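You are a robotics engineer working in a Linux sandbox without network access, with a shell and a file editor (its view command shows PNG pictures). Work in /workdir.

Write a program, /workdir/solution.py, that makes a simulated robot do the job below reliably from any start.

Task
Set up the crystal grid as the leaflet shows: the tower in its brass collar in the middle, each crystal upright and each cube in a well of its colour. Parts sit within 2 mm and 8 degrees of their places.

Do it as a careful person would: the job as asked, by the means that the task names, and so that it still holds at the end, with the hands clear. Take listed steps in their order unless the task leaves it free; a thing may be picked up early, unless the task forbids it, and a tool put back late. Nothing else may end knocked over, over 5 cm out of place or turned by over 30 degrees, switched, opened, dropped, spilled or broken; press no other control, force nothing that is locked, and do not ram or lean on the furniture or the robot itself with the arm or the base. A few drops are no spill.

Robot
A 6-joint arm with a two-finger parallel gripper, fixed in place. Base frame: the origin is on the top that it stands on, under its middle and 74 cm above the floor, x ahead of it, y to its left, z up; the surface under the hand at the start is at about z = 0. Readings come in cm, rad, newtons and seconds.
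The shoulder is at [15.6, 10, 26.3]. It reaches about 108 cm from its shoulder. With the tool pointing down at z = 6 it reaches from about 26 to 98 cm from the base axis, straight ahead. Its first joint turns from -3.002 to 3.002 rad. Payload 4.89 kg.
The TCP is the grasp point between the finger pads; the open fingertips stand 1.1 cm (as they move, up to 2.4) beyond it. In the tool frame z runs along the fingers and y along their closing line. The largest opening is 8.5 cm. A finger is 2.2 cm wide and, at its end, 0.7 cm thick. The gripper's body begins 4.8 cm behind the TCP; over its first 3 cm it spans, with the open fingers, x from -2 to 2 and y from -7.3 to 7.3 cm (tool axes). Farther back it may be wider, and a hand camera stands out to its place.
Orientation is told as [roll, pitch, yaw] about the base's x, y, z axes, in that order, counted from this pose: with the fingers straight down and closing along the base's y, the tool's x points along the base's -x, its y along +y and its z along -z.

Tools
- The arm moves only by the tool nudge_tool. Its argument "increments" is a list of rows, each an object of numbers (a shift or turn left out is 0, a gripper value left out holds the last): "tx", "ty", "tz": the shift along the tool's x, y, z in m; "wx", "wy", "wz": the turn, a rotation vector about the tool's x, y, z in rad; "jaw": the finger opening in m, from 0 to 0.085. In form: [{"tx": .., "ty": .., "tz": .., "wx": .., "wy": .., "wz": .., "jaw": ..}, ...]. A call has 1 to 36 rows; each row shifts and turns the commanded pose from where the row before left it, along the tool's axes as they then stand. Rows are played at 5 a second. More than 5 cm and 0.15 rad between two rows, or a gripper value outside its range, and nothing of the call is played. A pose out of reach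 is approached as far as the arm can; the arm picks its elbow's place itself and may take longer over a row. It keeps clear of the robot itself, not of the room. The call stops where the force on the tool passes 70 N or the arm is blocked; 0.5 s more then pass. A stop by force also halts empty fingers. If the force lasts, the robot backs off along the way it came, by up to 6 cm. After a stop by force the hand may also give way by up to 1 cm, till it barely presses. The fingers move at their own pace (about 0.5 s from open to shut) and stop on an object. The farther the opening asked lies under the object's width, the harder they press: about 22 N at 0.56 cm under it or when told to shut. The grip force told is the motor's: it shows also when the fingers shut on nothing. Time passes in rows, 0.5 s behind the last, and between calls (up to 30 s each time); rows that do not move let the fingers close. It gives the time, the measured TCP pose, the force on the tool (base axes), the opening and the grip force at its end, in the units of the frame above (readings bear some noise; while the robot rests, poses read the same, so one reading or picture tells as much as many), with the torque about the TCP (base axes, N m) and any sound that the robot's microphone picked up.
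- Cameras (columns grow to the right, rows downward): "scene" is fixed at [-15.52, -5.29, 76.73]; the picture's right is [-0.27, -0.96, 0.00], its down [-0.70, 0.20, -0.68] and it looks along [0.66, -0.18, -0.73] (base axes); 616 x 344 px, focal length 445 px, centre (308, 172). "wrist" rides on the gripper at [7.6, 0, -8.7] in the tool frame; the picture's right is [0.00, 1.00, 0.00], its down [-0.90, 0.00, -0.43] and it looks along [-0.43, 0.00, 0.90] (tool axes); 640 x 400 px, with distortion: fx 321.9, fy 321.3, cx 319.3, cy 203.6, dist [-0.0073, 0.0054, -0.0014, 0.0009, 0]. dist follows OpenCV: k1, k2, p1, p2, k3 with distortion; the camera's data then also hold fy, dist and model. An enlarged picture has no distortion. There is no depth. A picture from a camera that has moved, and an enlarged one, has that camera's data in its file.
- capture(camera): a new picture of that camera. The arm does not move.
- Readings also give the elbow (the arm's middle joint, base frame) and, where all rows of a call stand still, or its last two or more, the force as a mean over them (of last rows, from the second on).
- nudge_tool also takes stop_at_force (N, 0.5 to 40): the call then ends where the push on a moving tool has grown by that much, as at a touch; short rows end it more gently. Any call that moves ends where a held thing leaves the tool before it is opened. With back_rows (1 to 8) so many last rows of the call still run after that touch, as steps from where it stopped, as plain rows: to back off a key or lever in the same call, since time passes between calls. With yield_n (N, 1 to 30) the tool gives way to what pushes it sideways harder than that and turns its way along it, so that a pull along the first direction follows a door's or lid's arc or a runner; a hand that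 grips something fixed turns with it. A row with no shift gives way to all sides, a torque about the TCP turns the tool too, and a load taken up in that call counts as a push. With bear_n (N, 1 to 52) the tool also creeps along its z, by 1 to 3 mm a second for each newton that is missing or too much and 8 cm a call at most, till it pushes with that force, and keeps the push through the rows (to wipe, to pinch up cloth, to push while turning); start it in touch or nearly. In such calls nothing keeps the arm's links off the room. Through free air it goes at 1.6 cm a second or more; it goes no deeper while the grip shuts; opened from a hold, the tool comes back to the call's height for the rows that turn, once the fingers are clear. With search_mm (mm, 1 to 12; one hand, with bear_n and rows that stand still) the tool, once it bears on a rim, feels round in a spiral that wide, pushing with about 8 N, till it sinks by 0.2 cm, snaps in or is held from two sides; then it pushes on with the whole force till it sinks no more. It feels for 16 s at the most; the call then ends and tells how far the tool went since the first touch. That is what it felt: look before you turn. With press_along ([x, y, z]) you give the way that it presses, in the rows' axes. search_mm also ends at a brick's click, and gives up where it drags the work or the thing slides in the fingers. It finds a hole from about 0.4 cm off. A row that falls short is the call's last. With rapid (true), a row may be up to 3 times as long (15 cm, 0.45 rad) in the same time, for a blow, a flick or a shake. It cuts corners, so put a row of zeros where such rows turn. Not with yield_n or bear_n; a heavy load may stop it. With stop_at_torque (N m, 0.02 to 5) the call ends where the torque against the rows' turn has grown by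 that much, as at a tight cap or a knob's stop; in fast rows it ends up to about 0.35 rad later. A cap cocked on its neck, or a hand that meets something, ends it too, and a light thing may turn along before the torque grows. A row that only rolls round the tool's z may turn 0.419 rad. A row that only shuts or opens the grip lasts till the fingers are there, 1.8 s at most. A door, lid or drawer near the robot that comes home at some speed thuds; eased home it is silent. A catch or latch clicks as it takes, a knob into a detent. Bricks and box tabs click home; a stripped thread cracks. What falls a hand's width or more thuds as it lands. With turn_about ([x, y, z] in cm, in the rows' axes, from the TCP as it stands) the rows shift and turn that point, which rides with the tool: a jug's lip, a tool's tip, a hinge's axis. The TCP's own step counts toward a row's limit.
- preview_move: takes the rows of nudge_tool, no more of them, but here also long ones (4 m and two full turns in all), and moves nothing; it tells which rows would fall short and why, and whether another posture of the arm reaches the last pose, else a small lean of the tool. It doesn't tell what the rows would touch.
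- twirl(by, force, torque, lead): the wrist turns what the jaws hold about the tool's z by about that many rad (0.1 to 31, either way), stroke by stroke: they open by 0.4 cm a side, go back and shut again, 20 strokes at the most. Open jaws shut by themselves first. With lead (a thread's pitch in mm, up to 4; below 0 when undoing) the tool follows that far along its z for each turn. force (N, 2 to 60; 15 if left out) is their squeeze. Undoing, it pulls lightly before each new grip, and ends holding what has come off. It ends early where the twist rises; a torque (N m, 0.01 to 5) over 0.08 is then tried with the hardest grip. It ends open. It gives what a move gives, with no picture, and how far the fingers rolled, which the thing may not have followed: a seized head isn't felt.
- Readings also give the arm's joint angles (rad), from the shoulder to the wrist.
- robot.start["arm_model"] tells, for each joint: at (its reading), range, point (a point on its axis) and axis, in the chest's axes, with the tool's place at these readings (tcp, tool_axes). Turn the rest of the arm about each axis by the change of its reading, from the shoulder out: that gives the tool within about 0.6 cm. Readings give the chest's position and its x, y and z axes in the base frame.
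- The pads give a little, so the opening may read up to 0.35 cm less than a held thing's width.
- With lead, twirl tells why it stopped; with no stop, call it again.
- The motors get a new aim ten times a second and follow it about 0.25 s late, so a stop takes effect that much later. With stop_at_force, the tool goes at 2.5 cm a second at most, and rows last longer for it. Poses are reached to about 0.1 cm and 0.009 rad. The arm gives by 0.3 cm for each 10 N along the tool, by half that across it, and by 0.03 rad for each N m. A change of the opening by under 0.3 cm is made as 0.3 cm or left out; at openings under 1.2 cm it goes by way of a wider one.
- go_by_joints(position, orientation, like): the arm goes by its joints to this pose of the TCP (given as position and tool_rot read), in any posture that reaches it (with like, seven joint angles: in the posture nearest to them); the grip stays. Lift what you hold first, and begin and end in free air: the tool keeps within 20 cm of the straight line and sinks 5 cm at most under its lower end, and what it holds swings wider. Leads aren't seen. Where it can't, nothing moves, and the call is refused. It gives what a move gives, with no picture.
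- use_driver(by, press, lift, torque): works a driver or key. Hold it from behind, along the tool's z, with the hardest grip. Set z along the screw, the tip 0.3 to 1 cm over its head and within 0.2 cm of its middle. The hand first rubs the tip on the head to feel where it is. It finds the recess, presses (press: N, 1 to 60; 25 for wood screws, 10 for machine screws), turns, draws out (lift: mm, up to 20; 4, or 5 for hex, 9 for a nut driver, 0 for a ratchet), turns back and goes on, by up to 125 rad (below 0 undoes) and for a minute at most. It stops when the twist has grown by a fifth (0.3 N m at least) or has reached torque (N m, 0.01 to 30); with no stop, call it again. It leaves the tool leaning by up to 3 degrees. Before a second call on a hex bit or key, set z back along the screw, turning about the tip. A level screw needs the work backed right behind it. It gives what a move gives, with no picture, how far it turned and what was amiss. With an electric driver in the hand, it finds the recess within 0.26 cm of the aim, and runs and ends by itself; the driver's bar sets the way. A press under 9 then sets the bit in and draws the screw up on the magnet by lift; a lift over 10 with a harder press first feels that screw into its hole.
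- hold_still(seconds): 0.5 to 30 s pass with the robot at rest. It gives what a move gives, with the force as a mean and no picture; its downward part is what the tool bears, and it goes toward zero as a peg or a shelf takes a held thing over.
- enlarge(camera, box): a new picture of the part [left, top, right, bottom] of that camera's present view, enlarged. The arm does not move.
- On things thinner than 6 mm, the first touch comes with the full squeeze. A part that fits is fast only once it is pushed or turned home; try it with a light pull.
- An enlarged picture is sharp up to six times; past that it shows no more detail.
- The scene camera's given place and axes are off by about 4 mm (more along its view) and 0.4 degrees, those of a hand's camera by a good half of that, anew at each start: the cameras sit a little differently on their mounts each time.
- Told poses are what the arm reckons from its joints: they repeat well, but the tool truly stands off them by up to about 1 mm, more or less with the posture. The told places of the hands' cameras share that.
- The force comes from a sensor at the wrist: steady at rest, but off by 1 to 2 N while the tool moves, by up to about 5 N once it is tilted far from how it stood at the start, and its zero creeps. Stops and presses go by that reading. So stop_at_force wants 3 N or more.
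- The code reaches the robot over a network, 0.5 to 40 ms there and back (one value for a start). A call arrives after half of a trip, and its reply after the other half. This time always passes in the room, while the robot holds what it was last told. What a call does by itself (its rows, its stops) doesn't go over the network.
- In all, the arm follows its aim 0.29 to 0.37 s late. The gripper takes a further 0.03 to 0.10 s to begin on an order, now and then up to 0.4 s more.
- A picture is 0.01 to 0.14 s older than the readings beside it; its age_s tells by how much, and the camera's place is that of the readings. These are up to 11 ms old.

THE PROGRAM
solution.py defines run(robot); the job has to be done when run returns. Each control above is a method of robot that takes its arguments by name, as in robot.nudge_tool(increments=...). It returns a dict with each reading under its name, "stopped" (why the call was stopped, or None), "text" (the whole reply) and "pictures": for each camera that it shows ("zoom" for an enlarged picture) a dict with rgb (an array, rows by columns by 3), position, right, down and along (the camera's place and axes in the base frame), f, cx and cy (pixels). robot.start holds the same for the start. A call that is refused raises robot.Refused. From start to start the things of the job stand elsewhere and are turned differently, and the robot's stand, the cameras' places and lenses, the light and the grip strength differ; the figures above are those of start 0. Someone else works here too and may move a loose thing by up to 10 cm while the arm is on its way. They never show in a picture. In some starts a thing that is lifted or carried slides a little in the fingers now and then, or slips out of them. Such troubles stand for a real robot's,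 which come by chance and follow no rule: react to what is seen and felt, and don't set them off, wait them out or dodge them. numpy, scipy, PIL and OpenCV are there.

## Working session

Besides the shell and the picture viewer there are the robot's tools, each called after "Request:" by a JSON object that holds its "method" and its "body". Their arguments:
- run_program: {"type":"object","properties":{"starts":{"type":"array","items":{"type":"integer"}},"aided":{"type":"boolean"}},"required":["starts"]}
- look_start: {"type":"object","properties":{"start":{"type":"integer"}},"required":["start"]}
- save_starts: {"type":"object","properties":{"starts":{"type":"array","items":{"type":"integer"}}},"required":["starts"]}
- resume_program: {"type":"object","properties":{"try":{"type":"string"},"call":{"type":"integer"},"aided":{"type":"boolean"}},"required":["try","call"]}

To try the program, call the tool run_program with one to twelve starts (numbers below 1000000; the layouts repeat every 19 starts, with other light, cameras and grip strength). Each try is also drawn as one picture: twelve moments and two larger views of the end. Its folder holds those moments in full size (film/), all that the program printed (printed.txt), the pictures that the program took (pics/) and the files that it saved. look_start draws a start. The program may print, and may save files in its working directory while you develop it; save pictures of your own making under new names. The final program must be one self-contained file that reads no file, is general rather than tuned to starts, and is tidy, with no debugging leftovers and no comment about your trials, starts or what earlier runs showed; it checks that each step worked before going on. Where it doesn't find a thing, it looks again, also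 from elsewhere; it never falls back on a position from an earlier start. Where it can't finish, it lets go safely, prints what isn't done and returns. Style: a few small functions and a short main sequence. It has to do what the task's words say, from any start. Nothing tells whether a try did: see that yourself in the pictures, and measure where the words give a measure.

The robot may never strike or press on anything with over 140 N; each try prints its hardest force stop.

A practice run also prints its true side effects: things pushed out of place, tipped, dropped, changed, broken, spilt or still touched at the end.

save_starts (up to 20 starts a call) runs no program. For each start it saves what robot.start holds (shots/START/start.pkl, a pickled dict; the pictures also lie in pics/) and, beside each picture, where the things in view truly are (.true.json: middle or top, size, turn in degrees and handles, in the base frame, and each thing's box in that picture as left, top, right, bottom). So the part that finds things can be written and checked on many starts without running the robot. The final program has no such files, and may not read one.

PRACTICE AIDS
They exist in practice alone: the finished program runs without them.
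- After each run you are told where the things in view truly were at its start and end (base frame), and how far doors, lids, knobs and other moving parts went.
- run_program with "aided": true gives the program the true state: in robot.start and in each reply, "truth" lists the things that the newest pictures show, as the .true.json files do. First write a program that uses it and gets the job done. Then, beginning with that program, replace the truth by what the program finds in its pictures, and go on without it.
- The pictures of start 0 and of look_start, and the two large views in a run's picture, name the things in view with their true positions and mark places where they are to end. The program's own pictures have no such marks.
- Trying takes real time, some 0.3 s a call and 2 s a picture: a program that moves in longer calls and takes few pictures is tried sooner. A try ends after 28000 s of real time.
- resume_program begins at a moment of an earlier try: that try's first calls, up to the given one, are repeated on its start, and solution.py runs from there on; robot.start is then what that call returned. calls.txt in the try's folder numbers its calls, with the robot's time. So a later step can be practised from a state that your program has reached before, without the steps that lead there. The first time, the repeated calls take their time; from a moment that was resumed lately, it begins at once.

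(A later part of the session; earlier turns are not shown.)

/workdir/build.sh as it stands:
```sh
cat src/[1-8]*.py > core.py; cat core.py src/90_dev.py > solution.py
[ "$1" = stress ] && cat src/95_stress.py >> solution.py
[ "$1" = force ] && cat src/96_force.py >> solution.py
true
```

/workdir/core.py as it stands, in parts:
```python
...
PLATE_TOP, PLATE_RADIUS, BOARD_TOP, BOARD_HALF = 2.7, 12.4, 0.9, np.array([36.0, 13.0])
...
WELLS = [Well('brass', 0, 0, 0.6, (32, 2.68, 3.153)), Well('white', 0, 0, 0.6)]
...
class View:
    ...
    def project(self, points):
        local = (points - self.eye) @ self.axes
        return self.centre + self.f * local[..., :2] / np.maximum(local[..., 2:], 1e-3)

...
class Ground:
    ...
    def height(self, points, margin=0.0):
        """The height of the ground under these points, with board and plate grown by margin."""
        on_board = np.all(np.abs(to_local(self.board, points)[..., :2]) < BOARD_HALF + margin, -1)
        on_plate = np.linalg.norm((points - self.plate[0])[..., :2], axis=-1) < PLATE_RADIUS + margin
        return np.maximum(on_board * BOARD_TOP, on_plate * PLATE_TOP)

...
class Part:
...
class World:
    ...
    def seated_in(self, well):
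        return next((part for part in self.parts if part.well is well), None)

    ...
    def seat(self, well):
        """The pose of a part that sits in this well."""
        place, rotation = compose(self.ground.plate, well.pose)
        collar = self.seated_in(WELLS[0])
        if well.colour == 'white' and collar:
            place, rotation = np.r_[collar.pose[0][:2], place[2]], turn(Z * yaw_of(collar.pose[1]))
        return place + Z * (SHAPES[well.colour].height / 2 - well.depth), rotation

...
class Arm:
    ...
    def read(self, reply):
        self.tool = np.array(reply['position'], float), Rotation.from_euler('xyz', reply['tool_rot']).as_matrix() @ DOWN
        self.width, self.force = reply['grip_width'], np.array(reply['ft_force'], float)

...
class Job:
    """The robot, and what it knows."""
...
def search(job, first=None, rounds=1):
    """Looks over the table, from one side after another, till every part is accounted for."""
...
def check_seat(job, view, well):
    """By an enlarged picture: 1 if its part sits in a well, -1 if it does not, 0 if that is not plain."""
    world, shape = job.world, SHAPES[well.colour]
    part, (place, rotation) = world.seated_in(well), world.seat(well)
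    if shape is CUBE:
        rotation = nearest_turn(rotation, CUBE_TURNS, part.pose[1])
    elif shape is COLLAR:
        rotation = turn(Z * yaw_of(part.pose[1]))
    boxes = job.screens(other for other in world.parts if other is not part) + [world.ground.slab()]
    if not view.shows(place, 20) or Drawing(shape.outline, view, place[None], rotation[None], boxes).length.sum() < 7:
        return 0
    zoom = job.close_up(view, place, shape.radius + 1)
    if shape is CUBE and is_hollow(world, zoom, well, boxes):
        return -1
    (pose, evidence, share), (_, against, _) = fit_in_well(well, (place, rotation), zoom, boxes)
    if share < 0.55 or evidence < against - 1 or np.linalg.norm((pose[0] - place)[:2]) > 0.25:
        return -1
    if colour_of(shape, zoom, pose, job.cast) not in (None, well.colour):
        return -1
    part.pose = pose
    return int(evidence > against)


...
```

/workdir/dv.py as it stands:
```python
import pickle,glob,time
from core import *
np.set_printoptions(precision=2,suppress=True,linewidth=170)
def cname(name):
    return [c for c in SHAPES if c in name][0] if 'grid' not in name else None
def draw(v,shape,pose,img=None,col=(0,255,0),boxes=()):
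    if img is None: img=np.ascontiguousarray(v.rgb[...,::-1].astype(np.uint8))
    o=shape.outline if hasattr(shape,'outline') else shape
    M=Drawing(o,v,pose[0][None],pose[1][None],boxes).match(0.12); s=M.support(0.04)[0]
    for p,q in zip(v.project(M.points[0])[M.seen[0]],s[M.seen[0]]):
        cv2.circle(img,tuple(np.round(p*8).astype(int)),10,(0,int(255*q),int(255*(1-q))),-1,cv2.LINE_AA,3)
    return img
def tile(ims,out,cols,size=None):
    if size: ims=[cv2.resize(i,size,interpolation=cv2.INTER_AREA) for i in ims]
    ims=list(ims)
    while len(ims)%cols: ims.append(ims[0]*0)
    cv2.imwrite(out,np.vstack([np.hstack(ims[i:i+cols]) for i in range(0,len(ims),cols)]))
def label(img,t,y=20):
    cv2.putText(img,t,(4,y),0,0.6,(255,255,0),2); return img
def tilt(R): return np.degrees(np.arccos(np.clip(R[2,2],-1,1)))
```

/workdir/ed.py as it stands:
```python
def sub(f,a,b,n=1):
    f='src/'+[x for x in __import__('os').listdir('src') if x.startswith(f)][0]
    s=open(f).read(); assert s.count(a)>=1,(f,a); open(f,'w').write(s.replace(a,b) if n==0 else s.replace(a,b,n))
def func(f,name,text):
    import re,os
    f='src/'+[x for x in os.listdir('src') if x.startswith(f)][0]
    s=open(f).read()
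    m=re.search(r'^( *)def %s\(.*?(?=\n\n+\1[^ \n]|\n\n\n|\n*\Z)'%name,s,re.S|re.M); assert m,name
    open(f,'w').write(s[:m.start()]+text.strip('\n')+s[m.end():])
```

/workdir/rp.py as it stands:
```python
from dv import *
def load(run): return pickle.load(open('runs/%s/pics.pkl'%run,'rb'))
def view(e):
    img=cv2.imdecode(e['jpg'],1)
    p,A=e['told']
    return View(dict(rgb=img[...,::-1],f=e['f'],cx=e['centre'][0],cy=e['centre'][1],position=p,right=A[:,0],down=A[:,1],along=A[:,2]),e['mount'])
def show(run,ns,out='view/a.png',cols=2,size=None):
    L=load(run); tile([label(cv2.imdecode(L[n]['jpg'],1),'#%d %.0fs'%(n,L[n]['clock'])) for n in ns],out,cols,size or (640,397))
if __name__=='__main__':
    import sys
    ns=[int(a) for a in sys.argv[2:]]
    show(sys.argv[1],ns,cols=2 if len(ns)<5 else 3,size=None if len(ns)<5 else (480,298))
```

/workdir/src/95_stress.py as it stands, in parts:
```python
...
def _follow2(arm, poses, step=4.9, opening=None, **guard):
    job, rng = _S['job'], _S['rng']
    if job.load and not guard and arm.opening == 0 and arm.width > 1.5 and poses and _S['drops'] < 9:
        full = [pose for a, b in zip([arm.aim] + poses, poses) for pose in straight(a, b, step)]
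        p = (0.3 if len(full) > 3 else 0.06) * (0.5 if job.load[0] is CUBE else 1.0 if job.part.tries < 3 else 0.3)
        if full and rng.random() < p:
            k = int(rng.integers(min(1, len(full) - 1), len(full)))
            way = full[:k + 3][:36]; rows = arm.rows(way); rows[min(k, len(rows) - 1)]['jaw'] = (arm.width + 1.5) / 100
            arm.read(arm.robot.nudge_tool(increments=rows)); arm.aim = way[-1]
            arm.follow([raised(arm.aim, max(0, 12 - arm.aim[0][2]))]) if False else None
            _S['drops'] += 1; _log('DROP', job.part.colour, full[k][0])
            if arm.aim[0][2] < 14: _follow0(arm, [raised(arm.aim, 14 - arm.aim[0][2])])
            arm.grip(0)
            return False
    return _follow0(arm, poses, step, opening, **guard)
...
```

```bash
cd /workdir && cat > t_cs2.py <<'EOF'
from rp import *
import sys,os,re,core
class A: pass
out=[]; f0=core.fit_in_well
def f1(*a):
    global got; got=f0(*a); return got
core.fit_in_well=f1
for run in sorted(os.listdir('runs')):
    if run[:3] not in sys.argv[2:]: continue
    L=load(run)
    for l in open('runs/%s/log.txt'%run):
        m=re.search(r'seat #(\d+) (\w+) (-?\d) \[.*ev (\S+) .*alt (\S+)',l)
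        if not m: continue
        n=int(m[1])
        if m[3]=='1' and float(m[4])-float(m[5])>3.0: continue
        e=L[n]; v=view(e); W=World(e['plate'])
        for c,p,w in e['parts']:
            q=Part(c,p); q.well=None if w is None else WELLS[w]; W.parts.append(q)
        cand=[w for w in WELLS if w.colour==m[2] and W.seated_in(w)]
        well=min(cand,key=lambda w:np.linalg.norm(v.project(W.seat(w)[0])-v.size/2))
        j=Job.__new__(Job); j.world=W; j.load=None; j.arm=A(); j.arm.tool=e['tool']; j.arm.width=e['width']; j.cast=e['cast']; j.close_up=lambda *a:v
        got=None; r=core.check_seat(j,v,well)
        tr=[t for t in e['truth'] or [] if cname(t['name'])==m[2] and np.linalg.norm(np.array(t['centre'])-W.seat(well)[0])<0.3 and min(t['tilt']%90,-t['tilt']%90)<3]
        if got: out.append((run,n,m[2],bool(tr),r,got[0][1],got[0][2],got[1][1],got[1][2],np.degrees(np.arccos(min(1,got[1][0][1][2]@got[0][0][1][2]))),got[1][0][0][2]-got[0][0][0][2]))
pickle.dump(out,open(sys.argv[1],'wb'))
EOF
python t_cs2.py /tmp/a.pkl 020 022 024 & python t_cs2.py /tmp/b.pkl 023 025; wait; python - <<'EOF'
import pickle
o=pickle.load(open('/tmp/a.pkl','rb'))+pickle.load(open('/tmp/b.pkl','rb'))
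print(len(o))
for x in sorted(o,key=lambda x:x[5]-x[7]):
    if (x[3] and x[5]-x[7]<0.1) or (not x[3] and x[6]>0.45): print(x[0],x[1],x[2],x[3],x[4],'ev %.1f sh %.2f alt %.1f %.2f lean %.0f up %.2f'%x[5:])
EOF
```

```text
607
023_start57 58 purple False -1 ev 1.9 sh 0.46 alt 9.7 0.91 lean 22 up 0.20
023_start72 60 purple False -1 ev 0.5 sh 0.47 alt 7.2 0.80 lean 11 up 0.15
022_start51 41 pink True -1 ev 4.9 sh 0.75 alt 6.8 0.81 lean 1 up 0.89
022_start29 62 pink True -1 ev 4.4 sh 0.61 alt 6.2 0.80 lean 2 up 0.89
024_start58 205 blue True -1 ev 4.4 sh 0.68 alt 6.2 0.72 lean 2 up 0.60
022_start44 72 purple True -1 ev 4.2 sh 0.61 alt 5.9 0.75 lean 2 up 0.89
023_start72 487 green True -1 ev 7.7 sh 0.74 alt 9.1 0.84 lean 1 up 0.59
020_start35 72 pink True -1 ev 4.4 sh 0.59 alt 5.7 0.76 lean 3 up 0.89
023_start61 133 red True -1 ev 6.6 sh 0.65 alt 7.8 0.80 lean 3 up 0.90
020_start29 76 pink True -1 ev 5.2 sh 0.76 alt 6.3 0.85 lean 2 up 0.89
024_start62 218 blue True 0 ev 5.5 sh 0.57 alt 6.5 0.87 lean 1 up 0.60
025_start99 80 purple False -1 ev 1.9 sh 0.48 alt 2.9 0.63 lean 16 up 0.18
023_start69 194 red False 0 ev 7.1 sh 0.73 alt 8.0 0.79 lean 3 up 0.58
022_start51 73 purple True 0 ev 5.2 sh 0.76 alt 6.0 0.78 lean 1 up 0.89
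022_start51 171 orange True 0 ev 7.5 sh 0.76 alt 8.3 0.76 lean 2 up 0.59
025_start95 154 green True 0 ev 8.1 sh 0.80 alt 8.9 0.82 lean 1 up 0.59
020_start36 149 green True 0 ev 6.3 sh 0.90 alt 7.1 0.73 lean 0 up 0.58
024_start67 222 yellow True 0 ev 7.4 sh 0.82 alt 8.2 0.86 lean 0 up 0.58
022_start29 145 yellow True 0 ev 7.4 sh 0.92 alt 8.1 0.82 lean 0 up 0.58
025_start95 153 yellow True 0 ev 7.3 sh 0.91 alt 7.9 0.83 lean 1 up 0.58
024_start62 105 orange True 0 ev 7.0 sh 0.92 alt 7.6 0.76 lean 1 up 0.59
025_start80 200 green True 0 ev 7.0 sh 0.76 alt 7.7 0.86 lean 0 up 0.58
025_start75 164 red True 0 ev 7.3 sh 0.90 alt 8.0 0.83 lean 0 up 0.58
020_start21 168 green True 0 ev 6.6 sh 0.63 alt 7.2 0.85 lean 0 up 0.61
025_start99 225 green True 0 ev 6.3 sh 0.84 alt 6.9 0.86 lean 10 up 0.20
025_start91 494 green True 0 ev 7.2 sh 0.81 alt 7.8 0.86 lean 1 up 0.58
025_start57 216 blue True 0 ev 8.5 sh 0.82 alt 9.0 0.81 lean 2 up 0.59
020_start21 151 red True 0 ev 8.0 sh 0.87 alt 8.5 0.74 lean 1 up 0.57
022_start36 169 red True 0 ev 7.9 sh 0.84 alt 8.5 0.86 lean 0 up 0.58
020_start33 157 blue True 0 ev 6.1 sh 0.84 alt 6.6 0.85 lean 9 up 0.18
020_start29 153 red True 0 ev 7.1 sh 0.75 alt 7.7 0.86 lean 1 up 0.58
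025_start98 219 pink True 0 ev 5.2 sh 0.79 alt 5.6 0.76 lean 3 up 0.89
023_start76 150 teal True 0 ev 7.1 sh 0.77 alt 7.6 0.86 lean 0 up 0.58
025_start60 175 yellow True 0 ev 7.0 sh 0.84 alt 7.4 0.87 lean 0 up 0.59
024_start65 183 green True 0 ev 6.0 sh 0.75 alt 6.4 0.76 lean 2 up 0.90
020_start24 105 orange True 0 ev 6.8 sh 0.90 alt 7.2 0.74 lean 1 up 0.58
025_start91 884 blue True 0 ev 8.7 sh 0.85 alt 9.1 0.81 lean 4 up 0.59
025_start75 169 blue True 0 ev 8.0 sh 0.76 alt 8.3 0.78 lean 2 up 0.59
022_start51 170 red True 0 ev 7.7 sh 0.80 alt 8.0 0.84 lean 1 up 0.58
025_start91 482 red True 0 ev 7.6 sh 0.81 alt 7.9 0.85 lean 0 up 0.58
025_start88 172 purple True 0 ev 5.7 sh 0.69 alt 6.0 0.71 lean 3 up 0.89
023_start75 245 green True 0 ev 7.6 sh 0.89 alt 7.9 0.83 lean 1 up 0.59
025_start91 957 red True 0 ev 6.5 sh 0.55 alt 6.7 0.75 lean 1 up 0.60
025_start95 170 blue True 0 ev 6.5 sh 0.60 alt 6.8 0.86 lean 2 up 0.61
025_start91 883 teal True 0 ev 7.5 sh 0.92 alt 7.7 0.84 lean 1 up 0.58
024_start67 200 purple True 0 ev 5.8 sh 0.72 alt 6.0 0.70 lean 3 up 0.89
023_start79 174 teal True 0 ev 7.4 sh 0.90 alt 7.5 0.88 lean 9 up 0.19
023_start72 498 red True 0 ev 7.4 sh 0.78 alt 7.6 0.88 lean 2 up 0.90
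023_start79 156 red True 0 ev 8.4 sh 0.84 alt 8.5 0.83 lean 4 up 0.59
020_start37 120 orange True 0 ev 6.3 sh 0.88 alt 6.4 0.72 lean 1 up 0.58
022_start47 174 blue True 0 ev 7.0 sh 0.91 alt 7.1 0.86 lean 8 up 0.20
020_start23 232 purple True 0 ev 5.9 sh 0.64 alt 6.0 0.65 lean 1 up 0.59
025_start80 181 yellow True 0 ev 7.8 sh 0.93 alt 8.0 0.79 lean 0 up 0.59
022_start44 92 teal True 0 ev 8.6 sh 0.94 alt 8.7 0.93 lean 1 up 0.91
023_start61 127 purple True 0 ev 5.7 sh 0.67 alt 5.8 0.66 lean 1 up 0.59
020_start37 165 green True -1 ev 6.2 sh 0.50 alt 6.3 0.78 lean 1 up 0.89
020_start35 161 red True 0 ev 7.6 sh 0.91 alt 7.7 0.77 lean 0 up 0.58
023_start79 157 orange True 0 ev 6.5 sh 0.81 alt 6.5 0.82 lean 1 up 0.57
022_start40 153 teal True 0 ev 7.3 sh 0.90 alt 7.3 0.87 lean 8 up 0.19
020_start23 237 green True 0 ev 7.1 sh 0.64 alt 7.1 0.81 lean 1 up 0.90
020_start37 164 yellow True 1 ev 7.2 sh 0.79 alt 7.2 0.84 lean 1 up 0.59
023_start60 180 red True 1 ev 7.5 sh 0.87 alt 7.5 0.80 lean 0 up 0.58
025_start98 278 orange True 1 ev 7.3 sh 0.76 alt 7.3 0.81 lean 2 up 0.58
023_start72 385 green True 1 ev 7.5 sh 0.85 alt 7.5 0.83 lean 2 up 0.89
023_start60 207 orange True 1 ev 6.5 sh 0.91 alt 6.4 0.89 lean 9 up 0.19
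024_start62 234 blue True 1 ev 7.5 sh 0.77 alt 7.4 0.77 lean 1 up 0.58
025_start60 192 blue True 1 ev 6.7 sh 0.86 alt 6.7 0.84 lean 9 up 0.20
025_start91 887 red True 1 ev 6.7 sh 0.89 alt 6.7 0.86 lean 9 up 0.19
022_start43 149 red True 1 ev 6.9 sh 0.89 alt 6.9 0.85 lean 9 up 0.19
024_start58 199 pink True 1 ev 6.1 sh 0.80 alt 6.1 0.71 lean 4 up 0.89
022_start43 112 teal True 1 ev 8.4 sh 0.93 alt 8.4 0.94 lean 1 up 0.90
020_start33 122 yellow True 1 ev 7.5 sh 0.92 alt 7.5 0.75 lean 1 up 0.57
020_start21 163 purple True 1 ev 6.3 sh 0.77 alt 6.3 0.72 lean 1 up 0.58
022_start50 110 green True 1 ev 7.1 sh 0.92 alt 7.1 0.76 lean 1 up 0.57
023_start60 220 orange True 1 ev 7.0 sh 0.93 alt 6.9 0.81 lean 1 up 0.58
020_start20 157 blue True 1 ev 6.9 sh 0.83 alt 6.8 0.80 lean 8 up 0.20
023_start69 195 orange True 1 ev 6.5 sh 0.82 alt 6.5 0.81 lean 1 up 0.58
023_start72 320 teal True 1 ev 7.2 sh 0.90 alt 7.1 0.87 lean 9 up 0.19
024_start67 211 blue True -1 ev 6.7 sh 0.54 alt 6.6 0.79 lean 0 up 0.59
020_start20 141 green True 1 ev 8.4 sh 0.81 alt 8.3 0.77 lean 4 up 0.59
```

```bash
cd /workdir && cat > e1.py <<'EOF'
from ed import *
sub('80','evidence < against - 1 or','evidence < against - 1.5 or')
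sub('80','return int(evidence > against)','return int(evidence > against - 0.3)')
s=open('src/95_stress.py').read()
s=s.replace("p = (0.3 if len(full) > 3 else 0.06) *","p = (0.3 if len(full) > 3 else 0.12) *").replace("k = int(rng.integers(min(1, len(full) - 1), len(full)))","""k = int(rng.integers(min(1, len(full) - 1), len(full)))
            over = [i for i, q in enumerate(full) if job.world.ground.height(q[0], 1.0) == PLATE_TOP]
            if over and rng.random() < 0.7: k = int(rng.choice(over))""")
open('src/95_stress.py','w').write(s)
EOF
python e1.py && sh build.sh stress && python -c "import solution"
```

```text
(no output)
```

Request:
{"method": "run_program", "body": {"starts": [91,98,80,77,78,82,83,85,89,92], "aided": true}}

```text
start 91: the program ran to its end; ended at 504 s after 489 calls; force stops 0; side effects: none; picture: runs/026_start91/film.png
truly, at the start (base frame, cm): brass collar middle [20.8, -36.7, 1.7], turned 154.0 degrees; white quartz tower middle [74.4, -30.4, 5.1], turned 105.0 degrees; purple crystal point middle [32.1, -32.7, 3.4], turned 97.0 degrees; pink crystal point middle [13.6, -35.0, 3.4], turned -63.0 degrees; purple crystal point middle [83.3, -23.6, 3.4], turned -163.0 degrees; pink crystal point middle [69.0, -29.3, 3.4], turned 57.0 degrees; purple crystal point middle [78.2, -23.8, 3.4], turned 124.0 degrees; pink crystal point middle [20.0, -28.0, 3.4], turned -24.0 degrees; red stone cube middle [24.9, -28.5, 2.0], turned 163.0 degrees; orange stone cube middle [65.0, -24.6, 2.0], turned 171.0 degrees; yellow stone cube middle [76.5, -34.8, 2.0], turned 86.0 degrees; green stone cube middle [83.9, -34.6, 2.0], turned -151.0 degrees; teal stone cube middle [32.0, -24.6, 2.0], turned -156.0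 degrees; blue stone cube middle [19.5, -23.1, 2.0], turned 125.0 degrees; crystal grid plate middle [48.5, -34.0, 1.8], turned -180.0 degrees; crystal grid board middle [48.5, -34.0, 0.5], turned -180.0 degrees
truly, at the end (base frame, cm): brass collar middle [48.5, -34.0, 2.9], turned 180.0 degrees; white quartz tower middle [48.5, -34.0, 6.3], turned 58.0 degrees; purple crystal point middle [51.6, -39.2, 4.3], turned 121.0 degrees; pink crystal point middle [45.5, -39.2, 4.3], turned 2.0 degrees; purple crystal point middle [42.5, -34.0, 4.3], turned 179.0 degrees; pink crystal point middle [54.5, -34.0, 4.3], turned 61.0 degrees; purple crystal point middle [51.5, -28.8, 4.3], turned 119.0 degrees; pink crystal point middle [45.5, -28.8, 4.3], turned 2.0 degrees; red stone cube middle [40.0, -38.9, 3.1], turned -150.0 degrees; orange stone cube middle [48.5, -43.9, 3.1], turned 180.0 degrees; yellow stone cube middle [57.1, -38.9, 3.1], turned 60.0 degrees; green stone cube middle [57.0, -29.0, 3.1], turned -150.0 degrees; teal stone cube middle [48.5, -24.1, 3.1], turned 179.0 degrees; blue stone cube middle [39.9, -29.0, 3.1], turned 150.0 degrees; crystal grid plate middle [48.5, -34.0, 1.8], turned -180.0 degrees; crystal grid board middle [48.5, -34.0, 0.5], turned -180.0 degrees
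All parts sit in their wells.
sim 504 real 750 cpu 53 pics 186 troubles 5 spots 1

start 98: the program ran to its end; ended at 533 s after 551 calls; force stops 0; side effects: none; picture: runs/026_start98/film.png
truly, at the start (base frame, cm): brass collar middle [12.0, -41.9, 1.7], turned -1.0 degrees; white quartz tower middle [69.6, -36.5, 5.1], turned -148.0 degrees; purple crystal point middle [22.9, -44.9, 3.4], turned -167.0 degrees; pink crystal point middle [18.3, -43.3, 3.4], turned 67.0 degrees; purple crystal point middle [80.7, -37.2, 2.5], turned -156.0 degrees; pink crystal point middle [63.5, -40.3, 3.4], turned 30.0 degrees; purple crystal point middle [76.0, -34.4, 3.4], turned -163.0 degrees; pink crystal point middle [6.3, -35.6, 2.5], turned -4.0 degrees; red stone cube middle [15.2, -27.3, 2.0], turned -124.0 degrees; orange stone cube middle [59.3, -28.2, 2.0], turned 114.0 degrees; yellow stone cube middle [70.4, -30.4, 2.0], turned -67.0 degrees; green stone cube middle [78.1, -29.1, 2.0], turned -49.0 degrees; teal stone cube middle [24.4, -28.1, 2.0], turned 10.0 degrees; blue stone cube middle [20.0, -29.2, 2.0], turned -145.0 degrees; crystal grid leaflet middle [43.5, -63.0, 13.3], turned -180.0 degrees; crystal grid plate middle [43.5, -39.0, 1.8], turned -180.0 degrees
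truly, at the end (base frame, cm): brass collar middle [43.5, -39.0, 2.9], turned 60.0 degrees; white quartz tower middle [43.5, -39.1, 6.3], turned 180.0 degrees; purple crystal point middle [46.5, -44.2, 4.3], turned -121.0 degrees; pink crystal point middle [49.5, -39.0, 4.3], turned 120.0 degrees; purple crystal point middle [46.5, -33.8, 4.3], turned -179.0 degrees; pink crystal point middle [40.5, -44.2, 4.3], turned -1.0 degrees; purple crystal point middle [37.5, -39.0, 4.3], turned 179.0 degrees; pink crystal point middle [40.5, -33.8, 4.3], turned 119.0 degrees; red stone cube middle [34.9, -44.0, 3.1], turned -59.0 degrees; orange stone cube middle [43.6, -48.9, 3.1], turned 90.0 degrees; yellow stone cube middle [52.0, -43.9, 3.1], turned -121.0 degrees; green stone cube middle [52.1, -34.0, 3.1], turned -59.0 degrees; teal stone cube middle [43.5, -29.1, 3.1], turned 0.0 degrees; blue stone cube middle [34.9, -34.1, 3.1], turned -120.0 degrees; crystal grid plate middle [43.5, -39.0, 1.8], turned -180.0 degrees; crystal grid board middle [43.5, -39.0, 0.5], turned -180.0 degrees
All parts sit in their wells.
sim 533 real 779 cpu 52 pics 206 troubles 9 spots 0

start 80: the program ran to its end; ended at 533 s after 511 calls; force stops 0; side effects: none; picture: runs/026_start80/film.png
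truly, at the start (base frame, cm): white quartz tower middle [86.1, 32.5, 5.1], turned 24.0 degrees; purple crystal point middle [48.0, -8.3, 3.4], turned 153.0 degrees; purple crystal point middle [74.5, 42.9, 3.4], turned 21.0 degrees; pink crystal point middle [72.1, 23.3, 3.4], turned 125.0 degrees; purple crystal point middle [63.4, 33.5, 3.4], turned -136.0 degrees; pink crystal point middle [42.6, -9.2, 3.4], turned -100.0 degrees; red stone cube middle [34.8, -8.8, 2.0], turned -2.0 degrees; orange stone cube middle [77.3, 26.4, 2.0], turned -121.0 degrees; yellow stone cube middle [75.0, 32.5, 2.0], turned -122.0 degrees; green stone cube middle [62.6, 29.3, 2.0], turned -51.0 degrees; teal stone cube middle [40.0, 5.2, 2.0], turned -111.0 degrees; blue stone cube middle [34.8, 0.6, 2.0], turned -100.0 degrees; crystal grid plate middle [58.3, 10.3, 1.8], turned -135.0 degrees; crystal grid board middle [58.3, 10.3, 0.5], turned -135.0 degrees; crystal grid leaflet middle [75.2, -7.3, 13.3], turned -135.0 degrees
truly, at the end (base frame, cm): brass collar middle [58.3, 10.3, 2.9], turned -75.0 degrees; white quartz tower middle [58.3, 10.3, 6.3], turned 105.0 degrees; purple crystal point middle [54.1, 6.0, 4.3], turned 166.0 degrees; pink crystal point middle [62.6, 14.5, 4.3], turned -14.0 degrees; purple crystal point middle [64.1, 8.7, 4.3], turned -15.0 degrees; pink crystal point middle [52.5, 11.8, 4.3], turned 104.0 degrees; purple crystal point middle [56.8, 16.1, 4.3], turned -136.0 degrees; pink crystal point middle [59.9, 4.5, 4.3], turned -76.0 degrees; red stone cube middle [55.7, 0.7, 3.1], turned -15.0 degrees; orange stone cube middle [65.3, 3.3, 3.1], turned -135.0 degrees; yellow stone cube middle [67.9, 12.8, 3.1], turned -165.0 degrees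; green stone cube middle [60.9, 19.8, 3.1], turned -105.0 degrees; teal stone cube middle [51.3, 17.3, 3.1], turned -135.0 degrees; blue stone cube middle [48.8, 7.7, 3.1], turned -74.0 degrees; crystal grid plate middle [58.3, 10.3, 1.8], turned -135.0 degrees; crystal grid board middle [58.3, 10.3, 0.5], turned -135.0 degrees
All parts sit in their wells.
sim 527 real 771 cpu 51 pics 192 troubles 6 spots 2

start 77: the program ran to its end; ended at 684 s after 668 calls; force stops 0; side effects: none; picture: runs/026_start77/film.png
truly, at the start (base frame, cm): brass collar middle [19.5, -37.0, 1.7], turned -180.0 degrees; white quartz tower middle [77.5, -37.0, 5.1], turned -180.0 degrees; purple crystal point middle [33.1, -36.8, 3.4], turned 123.0 degrees; pink crystal point middle [23.0, -30.5, 3.4], turned -163.0 degrees; purple crystal point middle [85.7, -32.9, 2.5], turned -170.0 degrees; pink crystal point middle [64.6, -38.2, 3.4], turned 69.0 degrees; purple crystal point middle [64.6, -24.7, 3.4], turned 38.0 degrees; pink crystal point middle [8.9, -37.5, 1.0], turned -82.0 degrees; red stone cube middle [15.7, -26.3, 2.0], turned 84.0 degrees; orange stone cube middle [85.8, -23.9, 1.1], turned -83.0 degrees; yellow stone cube middle [72.0, -37.9, 2.0], turned -179.0 degrees; green stone cube middle [79.0, -24.2, 2.0], turned -167.0 degrees; teal stone cube middle [29.9, -21.5, 2.0], turned 21.0 degrees; blue stone cube middle [24.7, -37.7, 2.0], turned 67.0 degrees
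truly, at the end (base frame, cm): brass collar middle [48.5, -34.0, 2.9], turned -122.0 degrees; white quartz tower middle [48.5, -34.0, 6.3], turned 178.0 degrees; purple crystal point middle [42.5, -34.0, 4.3], turned 120.0 degrees; pink crystal point middle [45.5, -39.2, 4.3], turned -119.0 degrees; purple crystal point middle [51.5, -28.8, 4.3], turned -180.0 degrees; pink crystal point middle [45.5, -28.8, 4.3], turned -2.0 degrees; purple crystal point middle [51.5, -39.2, 4.3], turned -61.0 degrees; pink crystal point middle [54.5, -34.0, 4.3], turned -58.0 degrees; red stone cube middle [39.9, -38.9, 3.1], turned 30.0 degrees; orange stone cube middle [48.5, -43.9, 3.1], turned -89.0 degrees; yellow stone cube middle [57.1, -38.9, 3.1], turned 150.0 degrees; green stone cube middle [57.1, -29.1, 3.1], turned -150.0 degrees; teal stone cube middle [48.5, -24.1, 3.1], turned 0.0 degrees; blue stone cube middle [39.9, -29.0, 3.1], turned 60.0 degrees; crystal grid plate middle [48.5, -34.0, 1.8], turned -180.0 degrees; crystal grid board middle [48.5, -34.0, 0.5], turned -180.0 degrees
All parts sit in their wells.
sim 678 real 993 cpu 69 pics 243 troubles 10 spots 7

start 78: the program ran to its end; ended at 605 s after 579 calls; force stops 0; side effects: none; picture: runs/026_start78/film.png
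truly, at the start (base frame, cm): brass collar middle [19.5, -37.0, 1.7], turned -180.0 degrees; white quartz tower middle [89.9, -33.9, 1.6], turned 94.0 degrees; purple crystal point middle [31.1, -37.8, 3.4], turned -86.0 degrees; pink crystal point middle [26.0, -36.2, 3.4], turned 106.0 degrees; purple crystal point middle [74.3, -34.0, 3.4], turned -177.0 degrees; pink crystal point middle [65.5, -32.3, 3.4], turned 124.0 degrees; purple crystal point middle [82.8, -21.1, 3.4], turned 38.0 degrees; pink crystal point middle [25.4, -25.1, 3.4], turned -155.0 degrees; red stone cube middle [10.7, -29.8, 1.1], turned 100.0 degrees; orange stone cube middle [75.8, -26.0, 2.0], turned -113.0 degrees; yellow stone cube middle [74.9, -21.7, 2.0], turned 140.0 degrees; green stone cube middle [83.4, -25.4, 2.0], turned -172.0 degrees; teal stone cube middle [32.0, -24.6, 2.0], turned -156.0 degrees; blue stone cube middle [19.2, -25.8, 2.0], turned 61.0 degrees; crystal grid plate middle [48.5, -34.0, 1.8], turned -180.0 degrees; crystal grid board middle [48.5, -34.0, 0.5], turned -180.0 degrees
truly, at the end (base frame, cm): brass collar middle [48.5, -34.0, 2.9], turned -120.0 degrees; white quartz tower middle [48.5, -34.0, 6.3], turned 120.0 degrees; purple crystal point middle [51.5, -28.8, 4.3], turned -60.0 degrees; pink crystal point middle [45.6, -39.2, 4.3], turned 120.0 degrees; purple crystal point middle [51.6, -39.2, 4.3], turned -179.0 degrees; pink crystal point middle [54.5, -34.0, 4.3], turned 120.0 degrees; purple crystal point middle [42.5, -34.0, 4.3], turned -59.0 degrees; pink crystal point middle [45.5, -28.8, 4.3], turned -120.0 degrees; red stone cube middle [40.0, -38.9, 3.1], turned 30.0 degrees; orange stone cube middle [48.5, -43.9,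 3.1], turned 179.0 degrees; yellow stone cube middle [57.0, -38.9, 3.1], turned 150.0 degrees; green stone cube middle [57.1, -29.1, 3.1], turned -150.0 degrees; teal stone cube middle [48.5, -24.1, 3.1], turned 179.0 degrees; blue stone cube middle [39.9, -29.1, 3.1], turned 59.0 degrees; crystal grid plate middle [48.5, -34.0, 1.8], turned -180.0 degrees; crystal grid board middle [48.5, -34.0, 0.5], turned -180.0 degrees
All parts sit in their wells.
sim 604 real 881 cpu 61 pics 216 troubles 6 spots 6

start 82: the program ran to its end; ended at 630 s after 652 calls; force stops 0; side effects: none; picture: runs/026_start82/film.png
truly, at the start (base frame, cm): brass collar middle [42.0, -25.5, 1.7], turned -90.0 degrees; white quartz tower middle [32.2, 30.1, 5.1], turned 60.0 degrees; purple crystal point middle [42.2, -14.2, 3.4], turned -4.0 degrees; pink crystal point middle [39.9, -20.3, 3.4], turned -62.0 degrees; purple crystal point middle [38.3, 32.8, 3.4], turned -34.0 degrees; pink crystal point middle [39.1, 20.3, 3.4], turned 138.0 degrees; purple crystal point middle [40.3, 26.7, 3.4], turned 106.0 degrees; pink crystal point middle [40.3, -30.5, 3.4], turned 9.0 degrees; red stone cube middle [35.4, -22.7, 2.0], turned -170.0 degrees; orange stone cube middle [24.5, 27.6, 1.1], turned -82.0 degrees; green stone cube middle [41.9, 38.0, 2.0], turned 88.0 degrees; teal stone cube middle [30.8, -20.4, 2.0], turned -53.0 degrees; blue stone cube middle [23.7, -24.4, 1.1], turned -59.0 degrees; crystal grid leaflet middle [63.0, 3.5, 13.3], turned -90.0 degrees; crystal grid plate middle [39.0, 3.5, 1.8], turned -90.0 degrees; crystal grid board middle [39.0, 3.5, 0.5], turned -90.0 degrees
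truly, at the end (base frame, cm): brass collar middle [39.0, 3.6, 2.9], turned -30.0 degrees; white quartz tower middle [39.0, 3.6, 6.3], turned 30.0 degrees; purple crystal point middle [39.0, -2.5, 4.3], turned 31.0 degrees; pink crystal point middle [44.2, 0.6, 4.3], turned -28.0 degrees; purple crystal point middle [33.8, 6.5, 4.3], turned -90.0 degrees; pink crystal point middle [33.8, 0.6, 4.3], turned 90.0 degrees; purple crystal point middle [44.1, 6.6, 4.3], turned 90.0 degrees; pink crystal point middle [39.0, 9.6, 4.3], turned 30.0 degrees; red stone cube middle [44.0, -5.0, 3.1], turned -150.0 degrees; orange stone cube middle [48.9, 3.6, 3.1], turned -90.0 degrees; yellow stone cube middle [43.9, 12.2, 3.1], turned 61.0 degrees; green stone cube middle [34.0, 12.1, 3.1], turned 31.0 degrees; teal stone cube middle [29.1, 3.6, 3.1], turned -89.0 degrees; blue stone cube middle [34.1, -5.0, 3.1], turned -120.0 degrees; crystal grid plate middle [39.0, 3.6, 1.8], turned -90.0 degrees; crystal grid board middle [39.0, 3.5, 0.5], turned -90.0 degrees
All parts sit in their wells.
sim 630 real 926 cpu 67 pics 233 troubles 10 spots 5

start 83: the program ran to its end; ended at 693 s after 690 calls; force stops 0; side effects: none; picture: runs/026_start83/film.png
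truly, at the start (base frame, cm): brass collar middle [30.7, -24.4, 1.7], turned 6.0 degrees; white quartz tower middle [78.0, -33.9, 5.1], turned -7.0 degrees; purple crystal point middle [32.1, -31.5, 3.4], turned -135.0 degrees; pink crystal point middle [25.1, -31.6, 3.4], turned -122.0 degrees; purple crystal point middle [72.3, -36.9, 3.4], turned -66.0 degrees; pink crystal point middle [65.6, -29.4, 3.4], turned -9.0 degrees; purple crystal point middle [85.7, -32.6, 2.5], turned 79.0 degrees; pink crystal point middle [19.1, -25.6, 3.4], turned 30.0 degrees; red stone cube middle [17.0, -34.4, 2.0], turned -75.0 degrees; orange stone cube middle [68.3, -21.9, 2.0], turned 83.0 degrees; yellow stone cube middle [74.8, -25.6, 2.0], turned -118.0 degrees; green stone cube middle [82.0, -26.5, 2.0], turned -90.0 degrees; blue stone cube middle [13.8, -29.8, 2.0], turned 172.0 degrees; crystal grid plate middle [48.5, -34.0, 1.8], turned -180.0 degrees; crystal grid board middle [48.5, -34.0, 0.5], turned -180.0 degrees; crystal grid leaflet middle [48.5, -58.0, 13.3], turned -180.0 degrees
truly, at the end (base frame, cm): brass collar middle [48.5, -34.0, 2.9], turned -59.0 degrees; white quartz tower middle [48.5, -34.1, 6.3], turned 1.0 degrees; purple crystal point middle [51.6, -39.2, 4.3], turned 0.0 degrees; pink crystal point middle [45.6, -39.2, 4.3], turned -120.0 degrees; purple crystal point middle [51.5, -28.8, 4.3], turned -59.0 degrees; pink crystal point middle [45.6, -28.8, 4.3], turned 0.0 degrees; purple crystal point middle [42.6, -34.0, 4.3], turned -122.0 degrees; pink crystal point middle [54.6, -34.0, 4.3], turned 59.0 degrees; red stone cube middle [40.0, -39.0, 3.1], turned -60.0 degrees; orange stone cube middle [48.6, -43.9, 3.1], turned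 90.0 degrees; yellow stone cube middle [57.2, -38.9, 3.1], turned -121.0 degrees; green stone cube middle [57.1, -29.1, 3.1], turned -59.0 degrees; teal stone cube middle [48.6, -24.1, 3.1], turned 83.0 degrees; blue stone cube middle [39.9, -29.0, 3.1], turned -119.0 degrees; crystal grid plate middle [48.6, -34.0, 1.8], turned -180.0 degrees; crystal grid board middle [48.5, -34.0, 0.5], turned -180.0 degrees
All parts sit in their wells.
sim 692 real 1001 cpu 69 pics 249 troubles 10 spots 7

start 85: the program ran to its end; ended at 749 s after 711 calls; force stops 0; side effects: none; picture: runs/026_start85/film.png
truly, at the start (base frame, cm): brass collar middle [29.3, -30.1, 1.7], turned -135.0 degrees; white quartz tower middle [66.8, 17.6, 5.1], turned -19.0 degrees; purple crystal point middle [30.6, -17.9, 3.4], turned -8.0 degrees; pink crystal point middle [33.5, -26.2, 3.4], turned 151.0 degrees; purple crystal point middle [62.9, 24.0, 3.4], turned 119.0 degrees; pink crystal point middle [65.1, 6.0, 3.4], turned -27.0 degrees; purple crystal point middle [57.4, 19.7, 3.4], turned 52.0 degrees; pink crystal point middle [25.3, -33.8, 3.4], turned -169.0 degrees; red stone cube middle [16.2, -31.0, 1.1], turned -113.0 degrees; orange stone cube middle [52.8, 10.9, 2.0], turned -144.0 degrees; yellow stone cube middle [68.0, 11.5, 2.0], turned -148.0 degrees; green stone cube middle [74.1, 21.2, 1.1], turned 168.0 degrees; teal stone cube middle [26.8, -20.3, 2.0], turned -47.0 degrees; blue stone cube middle [22.8, -17.7, 2.0], turned 93.0 degrees; crystal grid plate middle [47.7, -7.4, 1.8], turned -135.0 degrees; crystal grid board middle [47.7, -7.4, 0.5], turned -135.0 degrees
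truly, at the end (base frame, cm): brass collar middle [47.8, -7.3, 2.9], turned -76.0 degrees; white quartz tower middle [47.8, -7.3, 6.3], turned -75.0 degrees; purple crystal point middle [46.2, -1.6, 4.3], turned 47.0 degrees; pink crystal point middle [42.0, -5.9, 4.3], turned -135.0 degrees; purple crystal point middle [53.6, -9.0, 4.3], turned 47.0 degrees; pink crystal point middle [49.3, -13.2, 4.3], turned -75.0 degrees; purple crystal point middle [43.5, -11.7, 4.3], turned -15.0 degrees; pink crystal point middle [51.9, -3.2, 4.3], turned -135.0 degrees; red stone cube middle [45.2, -17.0, 3.1], turned 75.0 degrees; orange stone cube middle [54.8, -14.4, 3.1], turned 135.0 degrees; yellow stone cube middle [57.3, -4.8, 3.1], turned -166.0 degrees; green stone cube middle [50.3, 2.2, 3.1], turned 163.0 degrees; teal stone cube middle [40.8, -0.4, 3.1], turned -45.0 degrees; blue stone cube middle [38.2, -10.0, 3.1], turned 105.0 degrees; crystal grid plate middle [47.7, -7.4, 1.8], turned -135.0 degrees; crystal grid board middle [47.7, -7.4, 0.5], turned -135.0 degrees
All parts sit in their wells.
sim 749 real 1121 cpu 93 pics 265 troubles 10 spots 10

start 89: the program ran to its end; ended at 589 s after 597 calls; force stops 0; side effects: none; picture: runs/026_start89/film.png
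truly, at the start (base frame, cm): brass collar middle [42.0, -45.5, 1.7], turned -90.0 degrees; white quartz tower middle [42.3, 16.0, 5.1], turned -71.0 degrees; purple crystal point middle [36.0, -35.5, 3.4], turned -90.0 degrees; pink crystal point middle [43.4, -39.0, 3.4], turned -55.0 degrees; purple crystal point middle [30.9, 15.3, 3.4], turned 113.0 degrees; pink crystal point middle [33.1, 1.5, 3.4], turned -120.0 degrees; purple crystal point middle [36.0, 20.8, 2.5], turned -72.0 degrees; pink crystal point middle [27.3, -36.1, 3.4], turned -47.0 degrees; red stone cube middle [32.6, -42.6, 2.0], turned 168.0 degrees; orange stone cube middle [36.7, 10.0, 2.0], turned -5.0 degrees; yellow stone cube middle [32.8, 8.8, 2.0], turned -124.0 degrees; green stone cube middle [26.4, 8.0, 2.0], turned 23.0 degrees; teal stone cube middle [36.8, -40.8, 2.0], turned -165.0 degrees; blue stone cube middle [38.9, -55.0, 1.1], turned -13.0 degrees; crystal grid leaflet middle [63.0, -16.5, 13.3], turned -90.0 degrees; crystal grid plate middle [39.0, -16.5, 1.8], turned -90.0 degrees
truly, at the end (base frame, cm): brass collar middle [39.0, -16.5, 2.9], turned -86.0 degrees; white quartz tower middle [39.0, -16.5, 6.3], turned -146.0 degrees; purple crystal point middle [33.8, -13.5, 4.3], turned 29.0 degrees; pink crystal point middle [39.0, -10.5, 4.3], turned 90.0 degrees; purple crystal point middle [44.2, -13.5, 4.3], turned 90.0 degrees; pink crystal point middle [44.2, -19.5, 4.3], turned -150.0 degrees; purple crystal point middle [39.0, -22.5, 4.3], turned -150.0 degrees; pink crystal point middle [33.8, -19.5, 4.3], turned -28.0 degrees; red stone cube middle [44.0, -25.1, 3.1], turned -150.0 degrees; orange stone cube middle [48.9, -16.5, 3.1], turned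 0.0 degrees; yellow stone cube middle [44.0, -8.0, 3.1], turned -120.0 degrees; green stone cube middle [34.1, -7.9, 3.1], turned -61.0 degrees; teal stone cube middle [29.1, -16.5, 3.1], turned 178.0 degrees; blue stone cube middle [34.1, -25.1, 3.1], turned -29.0 degrees; crystal grid plate middle [39.0, -16.5, 1.8], turned -90.0 degrees; crystal grid board middle [39.0, -16.5, 0.5], turned -90.0 degrees
All parts sit in their wells.
sim 589 real 885 cpu 59 pics 221 troubles 9 spots 3

start 92: the program ran to its end; ended at 499 s after 531 calls; force stops 0; side effects: none; picture: runs/026_start92/film.png
truly, at the start (base frame, cm): brass collar middle [61.9, -2.5, 1.7], turned -45.0 degrees; white quartz tower middle [22.6, 35.4, 5.1], turned 9.0 degrees; purple crystal point middle [53.9, 1.0, 3.4], turned 45.0 degrees; pink crystal point middle [51.7, -4.9, 3.4], turned 79.0 degrees; purple crystal point middle [6.2, 38.2, 1.0], turned 38.0 degrees; pink crystal point middle [22.2, 24.6, 3.4], turned -60.0 degrees; purple crystal point middle [16.5, 33.4, 3.4], turned -31.0 degrees; pink crystal point middle [55.6, -8.3, 3.4], turned -131.0 degrees; red stone cube middle [58.1, 2.3, 2.0], turned 16.0 degrees; orange stone cube middle [19.4, 39.7, 2.0], turned -89.0 degrees; yellow stone cube middle [13.9, 27.5, 2.0], turned -110.0 degrees; green stone cube middle [11.0, 40.5, 1.1], turned -144.0 degrees; teal stone cube middle [45.4, -7.9, 2.0], turned 55.0 degrees; blue stone cube middle [63.8, -12.2, 1.1], turned -45.0 degrees; crystal grid plate middle [39.2, 15.9, 1.8], turned -45.0 degrees; crystal grid leaflet middle [56.2, 32.9, 13.3], turned -45.0 degrees
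truly, at the end (base frame, cm): brass collar middle [39.3, 16.0, 2.9], turned -45.0 degrees; white quartz tower middle [39.3, 16.0, 6.3], turned -106.0 degrees; purple crystal point middle [40.8, 21.7, 4.3], turned 74.0 degrees; pink crystal point middle [45.0, 17.5, 4.3], turned 135.0 degrees; purple crystal point middle [33.5, 14.4, 4.3], turned -165.0 degrees; pink crystal point middle [35.0, 20.2, 4.3], turned -106.0 degrees; purple crystal point middle [43.5, 11.7, 4.3], turned -105.0 degrees; pink crystal point middle [37.7, 10.1, 4.3], turned -104.0 degrees; red stone cube middle [48.8, 13.4, 3.1], turned -14.0 degrees; orange stone cube middle [46.3, 23.0, 3.1], turned -135.0 degrees; yellow stone cube middle [36.7, 25.5, 3.1], turned -75.0 degrees; green stone cube middle [29.7, 18.5, 3.1], turned 165.0 degrees; teal stone cube middle [32.3, 8.9, 3.1], turned 136.0 degrees; blue stone cube middle [41.8, 6.4, 3.1], turned -75.0 degrees; crystal grid plate middle [39.2, 15.9, 1.8], turned -45.0 degrees; crystal grid board middle [39.2, 15.9, 0.5], turned -45.0 degrees
All parts sit in their wells.
sim 493 real 747 cpu 53 pics 196 troubles 6 spots 4
```

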